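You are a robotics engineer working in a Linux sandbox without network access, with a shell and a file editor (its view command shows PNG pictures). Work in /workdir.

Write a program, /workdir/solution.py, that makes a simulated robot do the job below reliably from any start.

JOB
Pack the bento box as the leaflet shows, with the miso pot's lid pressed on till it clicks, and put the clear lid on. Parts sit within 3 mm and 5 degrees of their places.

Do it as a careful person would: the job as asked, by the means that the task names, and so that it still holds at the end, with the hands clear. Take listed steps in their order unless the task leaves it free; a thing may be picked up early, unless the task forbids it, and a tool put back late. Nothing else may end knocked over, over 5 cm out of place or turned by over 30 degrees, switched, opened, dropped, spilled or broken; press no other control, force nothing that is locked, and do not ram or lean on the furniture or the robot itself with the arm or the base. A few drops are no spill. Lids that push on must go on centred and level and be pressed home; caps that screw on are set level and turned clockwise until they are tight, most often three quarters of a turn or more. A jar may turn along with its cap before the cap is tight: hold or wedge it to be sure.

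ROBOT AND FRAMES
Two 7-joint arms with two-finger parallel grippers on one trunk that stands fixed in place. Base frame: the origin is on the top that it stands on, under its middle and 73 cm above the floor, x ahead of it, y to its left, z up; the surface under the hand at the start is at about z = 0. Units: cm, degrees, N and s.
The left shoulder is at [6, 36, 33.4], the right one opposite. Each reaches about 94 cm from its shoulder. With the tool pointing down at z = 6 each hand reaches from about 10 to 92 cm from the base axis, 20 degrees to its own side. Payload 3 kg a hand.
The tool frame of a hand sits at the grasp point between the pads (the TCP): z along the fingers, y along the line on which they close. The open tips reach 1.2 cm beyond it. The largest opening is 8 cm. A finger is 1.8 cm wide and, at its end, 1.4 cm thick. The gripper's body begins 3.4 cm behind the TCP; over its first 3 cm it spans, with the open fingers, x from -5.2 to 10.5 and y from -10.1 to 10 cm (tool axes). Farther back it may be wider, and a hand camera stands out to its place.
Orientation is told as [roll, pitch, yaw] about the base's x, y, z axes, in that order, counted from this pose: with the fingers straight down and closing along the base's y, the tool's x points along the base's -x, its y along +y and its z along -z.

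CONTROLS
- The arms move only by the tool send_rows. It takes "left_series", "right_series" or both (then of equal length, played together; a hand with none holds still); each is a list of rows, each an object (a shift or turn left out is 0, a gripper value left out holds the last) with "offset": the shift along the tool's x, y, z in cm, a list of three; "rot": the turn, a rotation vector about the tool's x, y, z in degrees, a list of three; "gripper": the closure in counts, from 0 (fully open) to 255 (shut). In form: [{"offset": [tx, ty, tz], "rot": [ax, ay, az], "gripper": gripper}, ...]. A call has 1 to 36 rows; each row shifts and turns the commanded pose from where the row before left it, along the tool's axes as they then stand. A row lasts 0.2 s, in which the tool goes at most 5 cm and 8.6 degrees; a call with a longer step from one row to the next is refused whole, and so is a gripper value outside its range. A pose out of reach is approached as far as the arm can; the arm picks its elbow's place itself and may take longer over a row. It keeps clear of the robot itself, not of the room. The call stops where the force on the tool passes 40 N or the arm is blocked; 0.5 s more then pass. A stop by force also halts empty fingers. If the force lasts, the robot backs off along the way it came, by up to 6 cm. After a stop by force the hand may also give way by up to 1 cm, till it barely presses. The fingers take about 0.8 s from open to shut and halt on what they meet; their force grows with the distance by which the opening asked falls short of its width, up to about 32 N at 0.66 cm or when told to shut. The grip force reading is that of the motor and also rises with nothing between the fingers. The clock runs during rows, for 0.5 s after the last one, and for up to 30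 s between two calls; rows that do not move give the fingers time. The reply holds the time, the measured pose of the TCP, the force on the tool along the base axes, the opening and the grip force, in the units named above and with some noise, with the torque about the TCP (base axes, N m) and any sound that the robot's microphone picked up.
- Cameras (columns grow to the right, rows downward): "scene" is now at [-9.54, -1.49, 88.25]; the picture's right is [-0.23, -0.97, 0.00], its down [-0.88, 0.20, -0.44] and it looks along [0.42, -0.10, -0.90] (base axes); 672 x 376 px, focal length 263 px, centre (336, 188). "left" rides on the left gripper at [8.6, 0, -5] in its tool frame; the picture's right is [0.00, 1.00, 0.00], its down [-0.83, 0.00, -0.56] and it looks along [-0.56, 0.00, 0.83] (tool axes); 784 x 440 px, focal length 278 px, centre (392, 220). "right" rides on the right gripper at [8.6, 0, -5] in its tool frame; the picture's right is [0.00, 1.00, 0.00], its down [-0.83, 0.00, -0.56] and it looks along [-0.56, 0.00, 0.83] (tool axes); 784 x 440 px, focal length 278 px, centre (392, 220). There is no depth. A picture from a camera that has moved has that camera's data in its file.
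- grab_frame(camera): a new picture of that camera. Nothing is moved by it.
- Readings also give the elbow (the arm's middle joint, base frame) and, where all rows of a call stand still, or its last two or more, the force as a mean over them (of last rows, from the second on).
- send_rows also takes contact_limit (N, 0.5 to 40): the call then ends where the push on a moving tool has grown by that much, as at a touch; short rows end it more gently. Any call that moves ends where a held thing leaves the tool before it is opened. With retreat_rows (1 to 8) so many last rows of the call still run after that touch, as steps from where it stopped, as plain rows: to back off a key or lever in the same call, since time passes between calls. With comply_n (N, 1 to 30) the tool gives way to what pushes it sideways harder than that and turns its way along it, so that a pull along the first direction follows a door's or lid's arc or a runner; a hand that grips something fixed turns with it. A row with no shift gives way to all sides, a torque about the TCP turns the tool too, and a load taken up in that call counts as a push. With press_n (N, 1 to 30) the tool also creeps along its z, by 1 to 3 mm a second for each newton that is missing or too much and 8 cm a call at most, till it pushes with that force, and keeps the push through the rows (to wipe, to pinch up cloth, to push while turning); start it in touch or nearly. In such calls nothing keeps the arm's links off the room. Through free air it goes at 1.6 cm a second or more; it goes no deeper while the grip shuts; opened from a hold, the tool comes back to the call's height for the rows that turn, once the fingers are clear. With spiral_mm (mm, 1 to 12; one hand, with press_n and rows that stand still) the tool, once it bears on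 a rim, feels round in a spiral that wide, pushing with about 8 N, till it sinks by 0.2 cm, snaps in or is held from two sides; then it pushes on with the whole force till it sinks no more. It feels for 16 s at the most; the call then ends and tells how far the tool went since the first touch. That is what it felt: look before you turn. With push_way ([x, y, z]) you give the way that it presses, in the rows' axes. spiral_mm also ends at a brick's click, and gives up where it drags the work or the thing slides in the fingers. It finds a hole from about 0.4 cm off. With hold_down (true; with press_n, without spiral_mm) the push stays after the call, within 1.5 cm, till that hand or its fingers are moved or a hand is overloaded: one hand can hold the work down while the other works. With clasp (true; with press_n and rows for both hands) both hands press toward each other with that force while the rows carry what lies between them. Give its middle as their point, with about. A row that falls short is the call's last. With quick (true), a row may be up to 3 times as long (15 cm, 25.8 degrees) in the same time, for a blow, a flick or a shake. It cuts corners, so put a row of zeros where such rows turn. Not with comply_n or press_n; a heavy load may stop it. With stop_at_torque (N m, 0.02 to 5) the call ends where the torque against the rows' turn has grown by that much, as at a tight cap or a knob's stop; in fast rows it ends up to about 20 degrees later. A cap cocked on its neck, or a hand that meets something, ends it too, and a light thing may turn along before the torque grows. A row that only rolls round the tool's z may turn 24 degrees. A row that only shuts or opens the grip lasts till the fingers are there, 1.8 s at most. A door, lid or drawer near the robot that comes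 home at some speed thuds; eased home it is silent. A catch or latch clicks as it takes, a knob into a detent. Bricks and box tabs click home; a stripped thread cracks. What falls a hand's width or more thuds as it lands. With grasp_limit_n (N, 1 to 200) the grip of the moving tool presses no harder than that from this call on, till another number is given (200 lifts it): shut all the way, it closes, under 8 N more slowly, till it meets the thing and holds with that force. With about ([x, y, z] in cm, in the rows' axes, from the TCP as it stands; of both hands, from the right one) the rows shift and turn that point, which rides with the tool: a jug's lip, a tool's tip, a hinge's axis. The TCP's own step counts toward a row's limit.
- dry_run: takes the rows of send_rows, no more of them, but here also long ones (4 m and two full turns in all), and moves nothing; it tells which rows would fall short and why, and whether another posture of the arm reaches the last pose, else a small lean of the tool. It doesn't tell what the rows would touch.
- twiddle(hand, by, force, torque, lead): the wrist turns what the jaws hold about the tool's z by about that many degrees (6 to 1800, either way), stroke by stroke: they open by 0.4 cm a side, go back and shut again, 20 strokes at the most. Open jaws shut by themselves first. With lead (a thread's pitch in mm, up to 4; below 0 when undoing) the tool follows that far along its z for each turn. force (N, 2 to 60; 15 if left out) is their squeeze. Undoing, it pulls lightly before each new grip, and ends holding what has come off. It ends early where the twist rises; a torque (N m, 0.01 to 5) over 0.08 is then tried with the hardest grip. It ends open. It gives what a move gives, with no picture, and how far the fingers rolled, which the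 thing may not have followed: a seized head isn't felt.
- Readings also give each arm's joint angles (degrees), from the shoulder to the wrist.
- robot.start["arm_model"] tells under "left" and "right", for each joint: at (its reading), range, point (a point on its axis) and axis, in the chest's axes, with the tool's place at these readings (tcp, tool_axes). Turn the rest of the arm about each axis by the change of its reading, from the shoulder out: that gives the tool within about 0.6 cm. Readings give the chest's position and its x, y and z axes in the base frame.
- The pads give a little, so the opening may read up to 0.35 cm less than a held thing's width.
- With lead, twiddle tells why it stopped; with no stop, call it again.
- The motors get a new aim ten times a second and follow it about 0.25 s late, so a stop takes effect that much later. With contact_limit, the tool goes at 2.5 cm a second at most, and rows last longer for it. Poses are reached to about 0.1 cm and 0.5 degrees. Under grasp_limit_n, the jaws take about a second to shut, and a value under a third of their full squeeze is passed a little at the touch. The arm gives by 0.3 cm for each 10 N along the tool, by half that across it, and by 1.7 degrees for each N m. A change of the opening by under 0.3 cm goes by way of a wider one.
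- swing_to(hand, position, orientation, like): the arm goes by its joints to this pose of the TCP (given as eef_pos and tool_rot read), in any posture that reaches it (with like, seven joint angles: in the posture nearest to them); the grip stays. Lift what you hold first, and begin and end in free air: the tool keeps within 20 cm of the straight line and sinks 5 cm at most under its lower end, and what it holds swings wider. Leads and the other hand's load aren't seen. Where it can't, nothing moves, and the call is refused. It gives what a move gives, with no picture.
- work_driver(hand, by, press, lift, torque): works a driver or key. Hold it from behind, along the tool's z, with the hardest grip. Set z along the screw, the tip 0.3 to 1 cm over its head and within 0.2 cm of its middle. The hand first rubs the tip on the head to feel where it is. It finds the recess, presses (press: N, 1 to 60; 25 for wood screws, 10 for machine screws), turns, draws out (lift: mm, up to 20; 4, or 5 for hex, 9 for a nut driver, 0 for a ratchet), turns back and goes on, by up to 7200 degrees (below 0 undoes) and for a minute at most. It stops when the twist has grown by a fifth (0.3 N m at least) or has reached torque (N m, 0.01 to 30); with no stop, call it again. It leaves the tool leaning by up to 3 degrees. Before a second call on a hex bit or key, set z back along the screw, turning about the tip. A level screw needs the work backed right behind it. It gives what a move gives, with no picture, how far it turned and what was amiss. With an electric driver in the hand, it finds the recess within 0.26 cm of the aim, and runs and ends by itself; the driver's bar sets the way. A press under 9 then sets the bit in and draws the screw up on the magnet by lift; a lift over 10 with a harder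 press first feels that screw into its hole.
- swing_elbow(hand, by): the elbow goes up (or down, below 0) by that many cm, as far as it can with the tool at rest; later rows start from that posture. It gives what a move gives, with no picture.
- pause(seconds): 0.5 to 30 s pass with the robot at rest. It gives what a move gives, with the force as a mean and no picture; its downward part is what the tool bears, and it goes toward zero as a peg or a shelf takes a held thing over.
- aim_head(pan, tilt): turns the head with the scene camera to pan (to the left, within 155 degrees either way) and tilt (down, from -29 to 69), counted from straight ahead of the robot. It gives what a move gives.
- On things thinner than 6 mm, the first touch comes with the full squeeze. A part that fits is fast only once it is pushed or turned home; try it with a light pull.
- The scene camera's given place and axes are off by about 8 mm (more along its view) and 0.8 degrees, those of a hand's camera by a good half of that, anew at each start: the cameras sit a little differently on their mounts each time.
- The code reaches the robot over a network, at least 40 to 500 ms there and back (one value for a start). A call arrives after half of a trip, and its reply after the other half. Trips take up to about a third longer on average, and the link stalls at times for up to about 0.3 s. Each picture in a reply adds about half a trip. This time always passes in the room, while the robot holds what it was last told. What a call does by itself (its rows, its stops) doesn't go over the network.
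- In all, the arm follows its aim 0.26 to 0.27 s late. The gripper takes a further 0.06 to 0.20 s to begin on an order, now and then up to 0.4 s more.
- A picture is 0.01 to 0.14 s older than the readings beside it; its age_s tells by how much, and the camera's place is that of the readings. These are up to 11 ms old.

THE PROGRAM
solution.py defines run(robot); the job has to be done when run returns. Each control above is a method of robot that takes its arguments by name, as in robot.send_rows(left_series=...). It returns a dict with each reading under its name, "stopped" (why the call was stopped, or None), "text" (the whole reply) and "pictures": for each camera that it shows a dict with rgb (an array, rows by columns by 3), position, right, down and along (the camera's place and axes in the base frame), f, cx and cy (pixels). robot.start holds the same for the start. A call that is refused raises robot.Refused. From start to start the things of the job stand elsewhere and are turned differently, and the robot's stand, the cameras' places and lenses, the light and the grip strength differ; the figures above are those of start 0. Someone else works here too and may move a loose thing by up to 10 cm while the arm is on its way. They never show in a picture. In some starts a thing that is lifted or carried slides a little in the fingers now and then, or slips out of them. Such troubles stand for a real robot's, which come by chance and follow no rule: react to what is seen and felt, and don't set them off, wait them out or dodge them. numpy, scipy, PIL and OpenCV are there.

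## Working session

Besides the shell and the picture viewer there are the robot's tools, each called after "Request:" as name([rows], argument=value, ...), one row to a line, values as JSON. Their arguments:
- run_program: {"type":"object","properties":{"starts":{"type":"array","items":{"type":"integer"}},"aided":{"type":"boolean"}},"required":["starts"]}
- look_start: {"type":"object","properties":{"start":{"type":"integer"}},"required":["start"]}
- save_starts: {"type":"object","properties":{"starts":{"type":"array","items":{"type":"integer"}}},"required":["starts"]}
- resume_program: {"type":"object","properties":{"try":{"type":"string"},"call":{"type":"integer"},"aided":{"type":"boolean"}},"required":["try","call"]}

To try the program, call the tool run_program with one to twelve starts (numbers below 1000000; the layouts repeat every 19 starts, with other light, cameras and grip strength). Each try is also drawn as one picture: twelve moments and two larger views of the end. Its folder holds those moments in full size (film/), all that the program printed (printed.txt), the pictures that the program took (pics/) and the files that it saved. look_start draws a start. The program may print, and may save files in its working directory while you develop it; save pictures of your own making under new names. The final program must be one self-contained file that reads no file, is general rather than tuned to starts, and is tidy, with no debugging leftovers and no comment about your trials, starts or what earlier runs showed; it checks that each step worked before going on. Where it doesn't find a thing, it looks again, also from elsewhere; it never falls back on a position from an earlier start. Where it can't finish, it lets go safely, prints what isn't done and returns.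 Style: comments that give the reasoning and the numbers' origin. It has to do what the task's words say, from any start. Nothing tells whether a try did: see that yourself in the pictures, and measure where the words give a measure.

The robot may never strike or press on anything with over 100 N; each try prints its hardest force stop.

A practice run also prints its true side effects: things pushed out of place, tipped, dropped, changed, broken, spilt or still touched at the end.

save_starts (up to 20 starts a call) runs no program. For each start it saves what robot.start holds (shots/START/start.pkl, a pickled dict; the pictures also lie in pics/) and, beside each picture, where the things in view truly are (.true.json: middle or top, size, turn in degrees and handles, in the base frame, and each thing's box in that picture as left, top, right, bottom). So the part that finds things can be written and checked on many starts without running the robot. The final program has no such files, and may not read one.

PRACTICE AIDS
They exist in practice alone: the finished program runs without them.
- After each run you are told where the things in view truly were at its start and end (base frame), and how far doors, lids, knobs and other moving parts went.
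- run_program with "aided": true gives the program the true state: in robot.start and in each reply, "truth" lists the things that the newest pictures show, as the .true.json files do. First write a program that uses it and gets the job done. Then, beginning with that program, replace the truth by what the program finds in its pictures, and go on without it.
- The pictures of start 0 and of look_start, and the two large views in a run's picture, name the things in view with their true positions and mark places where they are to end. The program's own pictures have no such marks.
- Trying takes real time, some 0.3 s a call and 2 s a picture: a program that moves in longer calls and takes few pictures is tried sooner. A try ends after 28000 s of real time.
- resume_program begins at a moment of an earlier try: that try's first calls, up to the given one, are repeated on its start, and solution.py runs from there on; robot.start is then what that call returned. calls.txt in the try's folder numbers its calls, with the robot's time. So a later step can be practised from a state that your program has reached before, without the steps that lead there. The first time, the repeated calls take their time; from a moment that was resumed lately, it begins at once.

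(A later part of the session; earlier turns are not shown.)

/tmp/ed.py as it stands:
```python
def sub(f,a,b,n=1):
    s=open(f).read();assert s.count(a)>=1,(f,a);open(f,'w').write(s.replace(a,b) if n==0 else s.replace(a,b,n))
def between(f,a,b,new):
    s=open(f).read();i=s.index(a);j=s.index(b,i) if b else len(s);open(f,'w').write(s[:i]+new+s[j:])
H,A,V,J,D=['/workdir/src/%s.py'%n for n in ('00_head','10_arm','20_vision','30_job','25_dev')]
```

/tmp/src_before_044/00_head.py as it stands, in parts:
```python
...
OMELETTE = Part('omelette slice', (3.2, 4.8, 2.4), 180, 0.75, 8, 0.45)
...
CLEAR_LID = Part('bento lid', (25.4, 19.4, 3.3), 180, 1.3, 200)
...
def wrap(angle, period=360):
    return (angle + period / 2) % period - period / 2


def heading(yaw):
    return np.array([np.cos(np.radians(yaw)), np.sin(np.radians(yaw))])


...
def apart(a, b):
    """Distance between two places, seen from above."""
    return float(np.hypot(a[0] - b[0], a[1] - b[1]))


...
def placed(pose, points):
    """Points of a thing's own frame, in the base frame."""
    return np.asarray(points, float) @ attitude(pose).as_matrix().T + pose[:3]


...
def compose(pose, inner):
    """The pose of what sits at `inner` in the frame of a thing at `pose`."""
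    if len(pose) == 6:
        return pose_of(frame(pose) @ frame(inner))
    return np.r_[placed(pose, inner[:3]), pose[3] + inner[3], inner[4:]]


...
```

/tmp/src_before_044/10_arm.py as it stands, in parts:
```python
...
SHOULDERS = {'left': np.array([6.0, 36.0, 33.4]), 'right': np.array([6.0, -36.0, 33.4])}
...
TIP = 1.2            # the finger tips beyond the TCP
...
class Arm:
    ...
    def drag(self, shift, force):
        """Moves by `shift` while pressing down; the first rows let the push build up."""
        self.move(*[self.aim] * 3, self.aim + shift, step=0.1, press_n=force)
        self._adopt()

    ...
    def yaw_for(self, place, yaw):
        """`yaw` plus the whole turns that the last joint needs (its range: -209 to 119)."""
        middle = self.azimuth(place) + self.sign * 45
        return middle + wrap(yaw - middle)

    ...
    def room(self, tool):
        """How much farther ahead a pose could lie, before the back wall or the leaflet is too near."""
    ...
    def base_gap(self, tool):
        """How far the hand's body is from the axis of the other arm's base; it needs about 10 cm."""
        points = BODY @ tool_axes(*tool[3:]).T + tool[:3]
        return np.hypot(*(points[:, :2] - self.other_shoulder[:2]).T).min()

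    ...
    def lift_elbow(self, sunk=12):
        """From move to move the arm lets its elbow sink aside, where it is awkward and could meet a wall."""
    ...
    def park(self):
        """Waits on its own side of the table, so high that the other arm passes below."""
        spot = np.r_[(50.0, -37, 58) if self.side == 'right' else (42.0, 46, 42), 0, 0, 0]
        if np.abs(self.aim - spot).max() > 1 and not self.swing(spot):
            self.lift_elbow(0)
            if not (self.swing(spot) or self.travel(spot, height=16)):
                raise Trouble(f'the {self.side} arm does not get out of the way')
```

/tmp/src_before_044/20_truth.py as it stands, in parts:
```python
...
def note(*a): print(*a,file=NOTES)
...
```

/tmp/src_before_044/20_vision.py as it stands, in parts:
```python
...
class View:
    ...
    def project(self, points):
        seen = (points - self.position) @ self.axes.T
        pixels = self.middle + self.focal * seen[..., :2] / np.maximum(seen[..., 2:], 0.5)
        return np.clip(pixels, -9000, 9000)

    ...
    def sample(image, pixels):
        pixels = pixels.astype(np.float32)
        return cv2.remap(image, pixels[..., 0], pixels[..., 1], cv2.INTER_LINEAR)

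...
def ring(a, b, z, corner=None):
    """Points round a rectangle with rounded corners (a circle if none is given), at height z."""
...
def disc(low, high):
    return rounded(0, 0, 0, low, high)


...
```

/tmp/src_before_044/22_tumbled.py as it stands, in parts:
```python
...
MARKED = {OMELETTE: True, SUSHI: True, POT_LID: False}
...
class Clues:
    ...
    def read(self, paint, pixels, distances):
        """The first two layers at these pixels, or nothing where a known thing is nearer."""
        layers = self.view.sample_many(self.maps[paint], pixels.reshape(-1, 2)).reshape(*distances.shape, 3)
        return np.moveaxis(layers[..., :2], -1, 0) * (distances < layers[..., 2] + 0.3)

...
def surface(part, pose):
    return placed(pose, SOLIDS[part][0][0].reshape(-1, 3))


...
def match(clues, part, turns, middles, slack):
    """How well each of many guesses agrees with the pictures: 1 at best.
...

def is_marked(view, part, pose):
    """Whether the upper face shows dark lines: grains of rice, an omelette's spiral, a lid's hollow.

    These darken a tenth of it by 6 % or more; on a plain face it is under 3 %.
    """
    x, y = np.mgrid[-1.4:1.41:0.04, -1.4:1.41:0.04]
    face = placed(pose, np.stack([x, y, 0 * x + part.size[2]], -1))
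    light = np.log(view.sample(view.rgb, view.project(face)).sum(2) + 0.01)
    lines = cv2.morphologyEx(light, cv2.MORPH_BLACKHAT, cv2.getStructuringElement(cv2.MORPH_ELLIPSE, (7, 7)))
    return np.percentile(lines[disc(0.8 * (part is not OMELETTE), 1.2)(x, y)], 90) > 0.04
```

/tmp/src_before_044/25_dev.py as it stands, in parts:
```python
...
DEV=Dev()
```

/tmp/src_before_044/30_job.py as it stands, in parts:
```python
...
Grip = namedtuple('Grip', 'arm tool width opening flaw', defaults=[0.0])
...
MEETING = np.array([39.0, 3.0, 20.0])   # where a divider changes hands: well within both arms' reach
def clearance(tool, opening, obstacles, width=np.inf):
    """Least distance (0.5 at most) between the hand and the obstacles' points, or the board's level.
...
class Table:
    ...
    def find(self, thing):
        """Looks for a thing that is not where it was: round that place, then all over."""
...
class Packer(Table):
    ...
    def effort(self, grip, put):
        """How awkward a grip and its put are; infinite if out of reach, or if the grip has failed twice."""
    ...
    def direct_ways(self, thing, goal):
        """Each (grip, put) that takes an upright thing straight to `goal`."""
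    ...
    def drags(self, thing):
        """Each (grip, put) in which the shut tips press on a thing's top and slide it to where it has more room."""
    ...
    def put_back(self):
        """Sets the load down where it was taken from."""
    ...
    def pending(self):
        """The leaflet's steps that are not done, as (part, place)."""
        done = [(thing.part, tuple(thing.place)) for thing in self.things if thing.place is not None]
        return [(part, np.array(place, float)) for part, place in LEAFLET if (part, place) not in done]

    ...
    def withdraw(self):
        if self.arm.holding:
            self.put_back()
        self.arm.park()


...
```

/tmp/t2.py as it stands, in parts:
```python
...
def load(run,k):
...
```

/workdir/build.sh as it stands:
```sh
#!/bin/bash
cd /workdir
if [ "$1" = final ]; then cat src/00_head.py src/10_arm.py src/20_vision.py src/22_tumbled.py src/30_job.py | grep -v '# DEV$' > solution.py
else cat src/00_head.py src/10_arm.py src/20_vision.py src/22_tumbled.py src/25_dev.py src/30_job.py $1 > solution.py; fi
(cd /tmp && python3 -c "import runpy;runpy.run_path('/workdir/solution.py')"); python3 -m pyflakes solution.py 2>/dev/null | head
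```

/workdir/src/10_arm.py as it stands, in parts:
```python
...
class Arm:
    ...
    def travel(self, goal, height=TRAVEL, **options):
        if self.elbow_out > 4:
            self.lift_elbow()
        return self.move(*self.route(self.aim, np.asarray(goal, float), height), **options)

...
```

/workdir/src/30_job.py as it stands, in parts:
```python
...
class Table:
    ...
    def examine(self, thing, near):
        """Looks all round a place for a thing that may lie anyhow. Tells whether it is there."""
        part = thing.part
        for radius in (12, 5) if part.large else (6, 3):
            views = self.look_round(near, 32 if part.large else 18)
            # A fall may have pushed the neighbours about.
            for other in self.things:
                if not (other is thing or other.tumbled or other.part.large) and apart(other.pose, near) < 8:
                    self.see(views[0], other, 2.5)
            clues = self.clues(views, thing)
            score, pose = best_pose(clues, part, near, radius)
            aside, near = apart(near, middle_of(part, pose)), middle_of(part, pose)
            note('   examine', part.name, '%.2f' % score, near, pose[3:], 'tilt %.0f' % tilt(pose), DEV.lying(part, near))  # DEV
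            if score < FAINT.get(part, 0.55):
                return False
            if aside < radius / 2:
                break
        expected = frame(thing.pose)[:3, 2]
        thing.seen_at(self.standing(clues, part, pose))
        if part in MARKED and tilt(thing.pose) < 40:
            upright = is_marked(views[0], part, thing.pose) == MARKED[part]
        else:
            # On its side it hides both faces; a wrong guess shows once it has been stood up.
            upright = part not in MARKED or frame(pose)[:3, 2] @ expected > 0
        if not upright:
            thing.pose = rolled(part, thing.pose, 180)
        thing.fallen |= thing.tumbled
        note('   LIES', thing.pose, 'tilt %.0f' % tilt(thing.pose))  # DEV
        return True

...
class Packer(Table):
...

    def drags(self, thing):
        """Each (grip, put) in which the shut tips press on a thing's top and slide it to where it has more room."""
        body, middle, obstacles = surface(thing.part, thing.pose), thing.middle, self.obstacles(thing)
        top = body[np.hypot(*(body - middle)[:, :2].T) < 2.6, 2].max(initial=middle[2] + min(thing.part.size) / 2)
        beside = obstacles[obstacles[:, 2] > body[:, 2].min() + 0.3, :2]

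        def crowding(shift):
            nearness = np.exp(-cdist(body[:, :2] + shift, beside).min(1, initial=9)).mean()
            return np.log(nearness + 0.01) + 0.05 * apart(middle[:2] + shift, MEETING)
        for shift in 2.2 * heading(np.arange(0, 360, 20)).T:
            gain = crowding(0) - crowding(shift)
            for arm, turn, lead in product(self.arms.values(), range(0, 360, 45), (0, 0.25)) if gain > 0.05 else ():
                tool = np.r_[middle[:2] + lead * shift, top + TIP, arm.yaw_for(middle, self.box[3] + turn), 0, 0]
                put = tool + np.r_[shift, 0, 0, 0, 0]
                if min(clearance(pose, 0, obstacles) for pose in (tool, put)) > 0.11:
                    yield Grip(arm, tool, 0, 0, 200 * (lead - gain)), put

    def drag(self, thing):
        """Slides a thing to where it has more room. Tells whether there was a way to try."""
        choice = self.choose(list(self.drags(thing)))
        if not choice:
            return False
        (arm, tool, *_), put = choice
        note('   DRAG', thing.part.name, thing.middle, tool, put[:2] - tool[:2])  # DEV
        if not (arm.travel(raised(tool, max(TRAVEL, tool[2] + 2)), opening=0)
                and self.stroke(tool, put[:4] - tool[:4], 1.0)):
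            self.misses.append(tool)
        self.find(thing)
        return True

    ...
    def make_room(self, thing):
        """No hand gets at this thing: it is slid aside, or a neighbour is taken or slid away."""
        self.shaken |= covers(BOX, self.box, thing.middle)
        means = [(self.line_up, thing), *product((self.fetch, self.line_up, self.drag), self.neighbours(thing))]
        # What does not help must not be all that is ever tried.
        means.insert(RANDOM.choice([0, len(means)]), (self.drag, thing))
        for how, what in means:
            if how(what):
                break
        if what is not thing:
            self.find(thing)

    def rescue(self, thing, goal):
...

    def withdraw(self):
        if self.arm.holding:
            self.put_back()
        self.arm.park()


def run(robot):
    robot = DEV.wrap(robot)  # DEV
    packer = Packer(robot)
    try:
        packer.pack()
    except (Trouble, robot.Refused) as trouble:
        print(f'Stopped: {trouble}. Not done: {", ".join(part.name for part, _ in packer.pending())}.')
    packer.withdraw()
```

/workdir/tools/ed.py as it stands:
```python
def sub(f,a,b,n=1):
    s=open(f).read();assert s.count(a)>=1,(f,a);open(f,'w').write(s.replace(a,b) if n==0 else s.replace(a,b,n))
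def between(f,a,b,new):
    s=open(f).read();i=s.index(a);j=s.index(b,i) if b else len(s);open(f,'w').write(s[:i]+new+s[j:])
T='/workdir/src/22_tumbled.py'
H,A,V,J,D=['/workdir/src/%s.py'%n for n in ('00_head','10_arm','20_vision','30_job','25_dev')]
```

```bash
cd /workdir; python3 - <<'E'
exec(open('/workdir/tools/ed.py').read())
between(T,'def is_marked(',None,'''def markings(view, part, pose):
    """By how much dark lines (grains of rice, an omelette's spiral, a lid's hollow) dim a tenth of the upper face."""
    x, y = np.mgrid[-1.4:1.41:0.04, -1.4:1.41:0.04]
    face = placed(pose, np.stack([x, y, 0 * x + part.size[2]], -1))
    light = np.log(view.sample(view.rgb, view.project(face)).sum(2) + 0.01)
    lines = cv2.morphologyEx(light, cv2.MORPH_BLACKHAT, cv2.getStructuringElement(cv2.MORPH_ELLIPSE, (7, 7)))
    return np.percentile(lines[disc(0.8 * (part is not OMELETTE), 1.2)(x, y)], 90)

''')
sub(J,'''            upright = is_marked(views[0], part, thing.pose) == MARKED[part]
''','''            # A marked face comes to 4 % or more, a plain one to 2.5 % at most.
            upright = (np.median([markings(view, part, thing.pose) for view in views]) > 0.032) == MARKED[part]
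''')
sub(A,'''        if self.elbow_out > 4:
            self.lift_elbow()
''','''        self.lift_elbow(12 if self.elbow_out > 4 else 70)
''')
sub(J,'''        for how, what in means:
            if how(what):
                break
        if what is not thing:
            self.find(thing)
''','''        if next((what for how, what in means if how(what)), None) is not thing:
            self.find(thing)
''')
between(J,'    def drags(self','    def drag(self','''    def drags(self, thing):
        """Each (grip, put) in which the shut tips press on a thing's top and slide it to where it has more room."""
        body, middle, obstacles = surface(thing.part, thing.pose), thing.middle, self.obstacles(thing)
        if thing.part is CLEAR_LID:
            # Its handle may be out of reach under an arm; anywhere else on its top will do.
            tops, leads = placed(thing.pose, list(product((-9, 0, 9), (-6.5, 6.5), [1.3]))), (0,)
        else:
            top = body[np.hypot(*(body - middle)[:, :2].T) < 2.6, 2].max(initial=middle[2] + min(thing.part.size) / 2)
            tops, leads = [np.append(middle[:2], top)], (0, 0.25)
        beside = np.vstack([obstacles[obstacles[:, 2] > body[:, 2].min() + 0.3, :2],
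                            *(base[:2] + ring(width, width, 0)[:, :2] for base in SHOULDERS.values() for width in (6, 12))])

        def crowding(shift):
            nearness = np.exp(-cdist(body[:, :2] + shift, beside).min(1)).mean()
            return np.log(nearness + 0.01) + 0.05 * apart(middle[:2] + shift, MEETING)
        for shift in 2.2 * heading(np.arange(0, 360, 20)).T:
            gain = crowding(0) - crowding(shift)
            for arm, top, turn, lead in product(self.arms.values(), tops, range(0, 360, 45), leads):
                tool = np.r_[top + np.append(lead * shift, TIP), arm.yaw_for(top, self.box[3] + turn), 0, 0]
                put = tool + np.r_[shift, 0, 0, 0, 0]
                if gain > 0.05 and all(arm.base_gap(pose) > 9.5 and clearance(pose, 0, obstacles) > 0.11
                                       for pose in (tool, put)):
                    yield Grip(arm, tool, 0, 0, 200 * (lead - gain)), put

''')
E
./build.sh; cat > /tmp/s5.py <<'E'
exec(open('/tmp/t2.py').read().split("if __name__")[0])
P=load('044_start26',-1);t=[t for t in P.things if t.part is CLEAR_LID][0];print(t.pose)
for k in range(4):
    t0=time.time();w=sorted(P.drags(t),key=lambda w:P.effort(*w))
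    print(len(w),[(x[0].arm.side,x[0].tool,(x[1]-x[0].tool)[:2],round(P.effort(*x))) for x in w[:2] if P.effort(*x)<1e9],time.time()-t0)
    t.pose[:2]+=(w[0][1]-w[0][0].tool)[:2]
    w=sorted(P.direct_ways(t,compose(P.box,np.array([0,0,3.8,0]))),key=lambda w:P.effort(*w))
    print('  direct',t.pose,[(x[0].arm.side,x[0].tool,round(P.effort(*x))) for x in w[:2] if P.effort(*x)<1e9])
E
python3 /tmp/s5.py
```

```text
[ 23.12 -33.08   0.   -90.1 ]
145 [('left', array([ 29.63, -24.09,   2.5 , -93.65,   0.  ,   0.  ]), array([ 1.1 , -1.91]), 47), ('left', array([ 29.62, -33.09,   2.5 , -93.65,   0.  ,   0.  ]), array([ 1.1 , -1.91]), 47)] 0.18929195404052734
  direct [ 24.22 -34.99   0.   -90.1 ] [('left', array([  24.22,  -34.99,    3.2 , -180.1 ,    0.  ,    0.  ]), 19), ('right', array([ 24.65, -34.99,   3.01,  -0.1 ,  33.  ,   0.  ]), 25)]
0 [] 0.10560011863708496Traceback (most recent call last):
  File "/tmp/s5.py", line 6, in <module>
    t.pose[:2]+=(w[0][1]-w[0][0].tool)[:2]
                 ~^^^
IndexError: list index out of range
```

```bash
cd /workdir; cat > /tmp/s5.py <<'E'
exec(open('/tmp/t2.py').read().split("if __name__")[0])
P=load('044_start26',-1);t=[t for t in P.things if t.part is CLEAR_LID][0]
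for start in ([19.53,-37.77,0,-87.93],[17,-42,0,-70],[16,-30,0,-100],[19,-36,0,-120],[15,-36,0,-90],[24,-45,0,-90],[30,-45,0,-100]):
  t.pose=np.array(start,float);print('START',start)
  for k in range(7):
    w=sorted(P.direct_ways(t,compose(P.box,np.array([0,0,3.8,0]))),key=lambda w:P.effort(*w))
    w=[(x[0].arm.side,x[0].tool,round(P.effort(*x))) for x in w[:1] if P.effort(*x)<1e9]
    if w: print('  direct',t.pose,w);break
    w=[x for x in sorted(P.drags(t),key=lambda w:P.effort(*w)) if P.effort(*x)<1e9]
    print('  ',len(w),[(x[0].arm.side,x[0].tool,(x[1]-x[0].tool)[:2],round(P.effort(*x))) for x in w[:1]])
    if not w: break
    t.pose[:2]+=(w[0][1]-w[0][0].tool)[:2]
E
python3 /tmp/s5.py
```

```text
START [19.53, -37.77, 0, -87.93]
   32 [('left', array([ 26.03, -37.54,   2.5 , -48.65,   0.  ,   0.  ]), array([-0.38,  2.17]), 30)]
   0 []
START [17, -42, 0, -70]
   14 [('left', array([  23.11,  -39.78,    2.5 , -183.65,    0.  ,    0.  ]), array([1.1 , 1.91]), 30)]
   0 []
START [16, -30, 0, -100]
   0 []
START [19, -36, 0, -120]
   84 [('left', array([ 29.13, -31.46,   2.5 , -93.65,   0.  ,   0.  ]), array([-2.07, -0.75]), -40)]
   0 []
START [15, -36, 0, -90]
   42 [('left', array([  21.5 ,  -27.  ,    2.5 , -138.65,    0.  ,    0.  ]), array([1.1 , 1.91]), -83)]
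   0 []
START [24, -45, 0, -90]
  direct [ 24. -45.   0. -90.] [('right', array([ 24.44, -45.  ,   3.01,   0.  ,  33.  ,   0.  ]), 25)]
START [30, -45, 0, -100]
  direct [  30.  -45.    0. -100.] [('right', array([ 30.2 , -45.04,   3.16, -10.  ,  15.  ,   0.  ]), -10)]
```

```bash
cd /workdir; python3 - <<'E'
exec(open('/workdir/tools/ed.py').read())
between(J,'        beside = np.vstack([obstacles[obs','        for shift in 2.2','''        beside = obstacles[obstacles[:, 2] > body[:, 2].min() + 0.3, :2]

        def crowding(shift):
            """Other things near by count, and so does an arm's base, which keeps the hands off within 20 cm."""
            nearness, spot = np.exp(-cdist(body[:, :2] + shift, beside).min(1, initial=9)).mean(), middle[:2] + shift
            return (np.log(nearness + 0.01) + 0.05 * apart(spot, MEETING)
                    + 0.5 * sum(max(0, 20 - apart(spot, base)) for base in SHOULDERS.values()))
''')
E
./build.sh; python3 /tmp/s5.py
```

```text
START [19.53, -37.77, 0, -87.93]
   99 [('left', array([  25.7 ,  -28.54,    2.5 , -138.65,    0.  ,    0.  ]), array([2.2, 0. ]), -130)]
  direct [ 21.73 -37.77   0.   -87.93] [('right', array([ 22.24, -37.75,   2.92,   2.07,  40.  ,   0.  ]), 40)]
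START [17, -42, 0, -70]
   8 [('left', array([  23.11,  -39.78,    2.5 , -183.65,    0.  ,    0.  ]), array([2.2, 0. ]), -29)]
   29 [('left', array([  22.23,  -31.32,    2.5 , -138.65,    0.  ,    0.  ]), array([ 2.07, -0.75]), -111)]
  direct [ 21.27 -42.75   0.   -70.  ] [('right', array([ 21.75, -42.58,   2.92,  20.  ,  40.  ,   0.  ]), 43)]
START [16, -30, 0, -100]
   66 [('left', array([ 23.96, -22.27,   2.5 , -93.65,   0.  ,   0.  ]), array([ 2.07, -0.75]), -120)]
   66 [('left', array([ 26.03, -23.02,   2.5 , -93.65,   0.  ,   0.  ]), array([ 2.07, -0.75]), -126)]
  direct [  20.13  -31.5     0.   -100.  ] [('left', array([ 20.64, -31.59,   2.92, -10.  ,  40.  ,   0.  ]), 145)]
START [19, -36, 0, -120]
   80 [('left', array([ 29.13, -31.46,   2.5 , -93.65,   0.  ,   0.  ]), array([1.69, 1.41]), -84)]
   90 [('left', array([ 30.81, -30.04,   2.5 , -93.65,   0.  ,   0.  ]), array([1.69, 1.41]), -44)]
  direct [  22.37  -33.17    0.   -120.  ] [('right', array([ 22.82, -33.43,   2.92, -30.  ,  40.  ,   0.  ]), 44)]
START [15, -36, 0, -90]
   27 [('left', array([  21.5 ,  -27.  ,    2.5 , -138.65,    0.  ,    0.  ]), array([2.2, 0. ]), -161)]
   67 [('left', array([  23.7 ,  -27.  ,    2.5 , -138.65,    0.  ,    0.  ]), array([2.2, 0. ]), -157)]
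   99 [('left', array([ 25.9 , -27.  ,   2.5 , -93.65,   0.  ,   0.  ]), array([2.2, 0. ]), -141)]
  direct [ 21.6 -36.    0.  -90. ] [('right', array([ 22.11, -36.  ,   2.92,   0.  ,  40.  ,   0.  ]), 39)]
START [24, -45, 0, -90]
  direct [ 24. -45.   0. -90.] [('right', array([ 24.44, -45.  ,   3.01,   0.  ,  33.  ,   0.  ]), 25)]
START [30, -45, 0, -100]
  direct [  30.  -45.    0. -100.] [('right', array([ 30.2 , -45.04,   3.16, -10.  ,  15.  ,   0.  ]), -10)]
```

```bash
cd /workdir; python3 - <<'E'
exec(open('/workdir/tools/ed.py').read())
between(J,'    def withdraw(self',None,'''    def withdraw(self):
        if self.arm and self.arm.holding:
            self.put_back()
        for arm in self.arms.values():
            arm.park()


def run(robot):
    robot = DEV.wrap(robot)  # DEV
    packer = Packer(robot)
    for stage in (packer.pack, packer.withdraw):
        try:
            stage()
        except Exception as trouble:   # whatever it is, the hands still have to let go and leave
            note(traceback.format_exc())  # DEV
            print(f'Stopped: {trouble}.')
    if packer.pending():
        print(f'Not done: {", ".join(part.name for part, _ in packer.pending())}.')
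''')
E
./build.sh
cat > tools/sum.sh <<'E'
#!/bin/bash
# one-screen summary of a batch: events and worst true errors at the review
for d in /workdir/runs/$1_start*; do echo "== $(basename $d) $(cat $d/printed.txt 2>/dev/null | head -3) $(grep -c leant $d/trace.txt | grep -v '^0$' | sed 's/^/LEANT /')"
python3 - $d <<'P'
import sys,re,numpy as np,itertools
N=open(sys.argv[1]+'/notes.txt').read().split('\n');part='';ev=[];rev=False;res=[]
for n in N:
    if n.startswith('BRING'): part=n[6:].split(' [')[0];side=re.search(r'(left|right)',n)[1][0];ev.append((part,side,[]))
    if n.startswith('REVIEW'): rev=True;res=[];ev.append(('REV','',[]))
    for k in ('HAND OVER','DRAG','LOST','MISSED','BLOCKED','PUT BACK','NO NUDGE','NUDGE','PINCH','FIND','lid touch','aside 0.','aside -','   no ','passed its limit','RIGHTING','Traceback'):
        if k in n and ev: ev[-1][2].append(k.strip());break
    m=re.match(r'RESULT (.+?) (\[.*)?true \[(.*?)\] tilt (\d+)',n)
    if m and rev: v=[float(x) for x in m[3].split()];res.append((m[1].split()[0],round(float(np.hypot(*v[:2])),2),abs(v[3]),int(m[4])))
def short(e): return ','.join(k+('x%d'%n if (n:=len(list(g)))>1 else '') for k,g in itertools.groupby(e))
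L=['%s(%s) %s'%(p.split()[0],s,short(e)) for p,s,e in ev if e and set(e)-{'lid touch','NUDGE','RIGHTING','no'} or e.count('lid touch')>1]
print('  ','; '.join(k+(' X%d'%n if (n:=len(list(g)))>1 else '') for k,g in itertools.groupby(L))[:900])
if res: print('   worst',[r[:2] for r in sorted(res,key=lambda r:-r[1])[:3]],'turn',max(r[2] for r in res),'tilts',[(r[0],r[3]) for r in res if r[3]>2])
P
done
E
```

```text
(no output)
```

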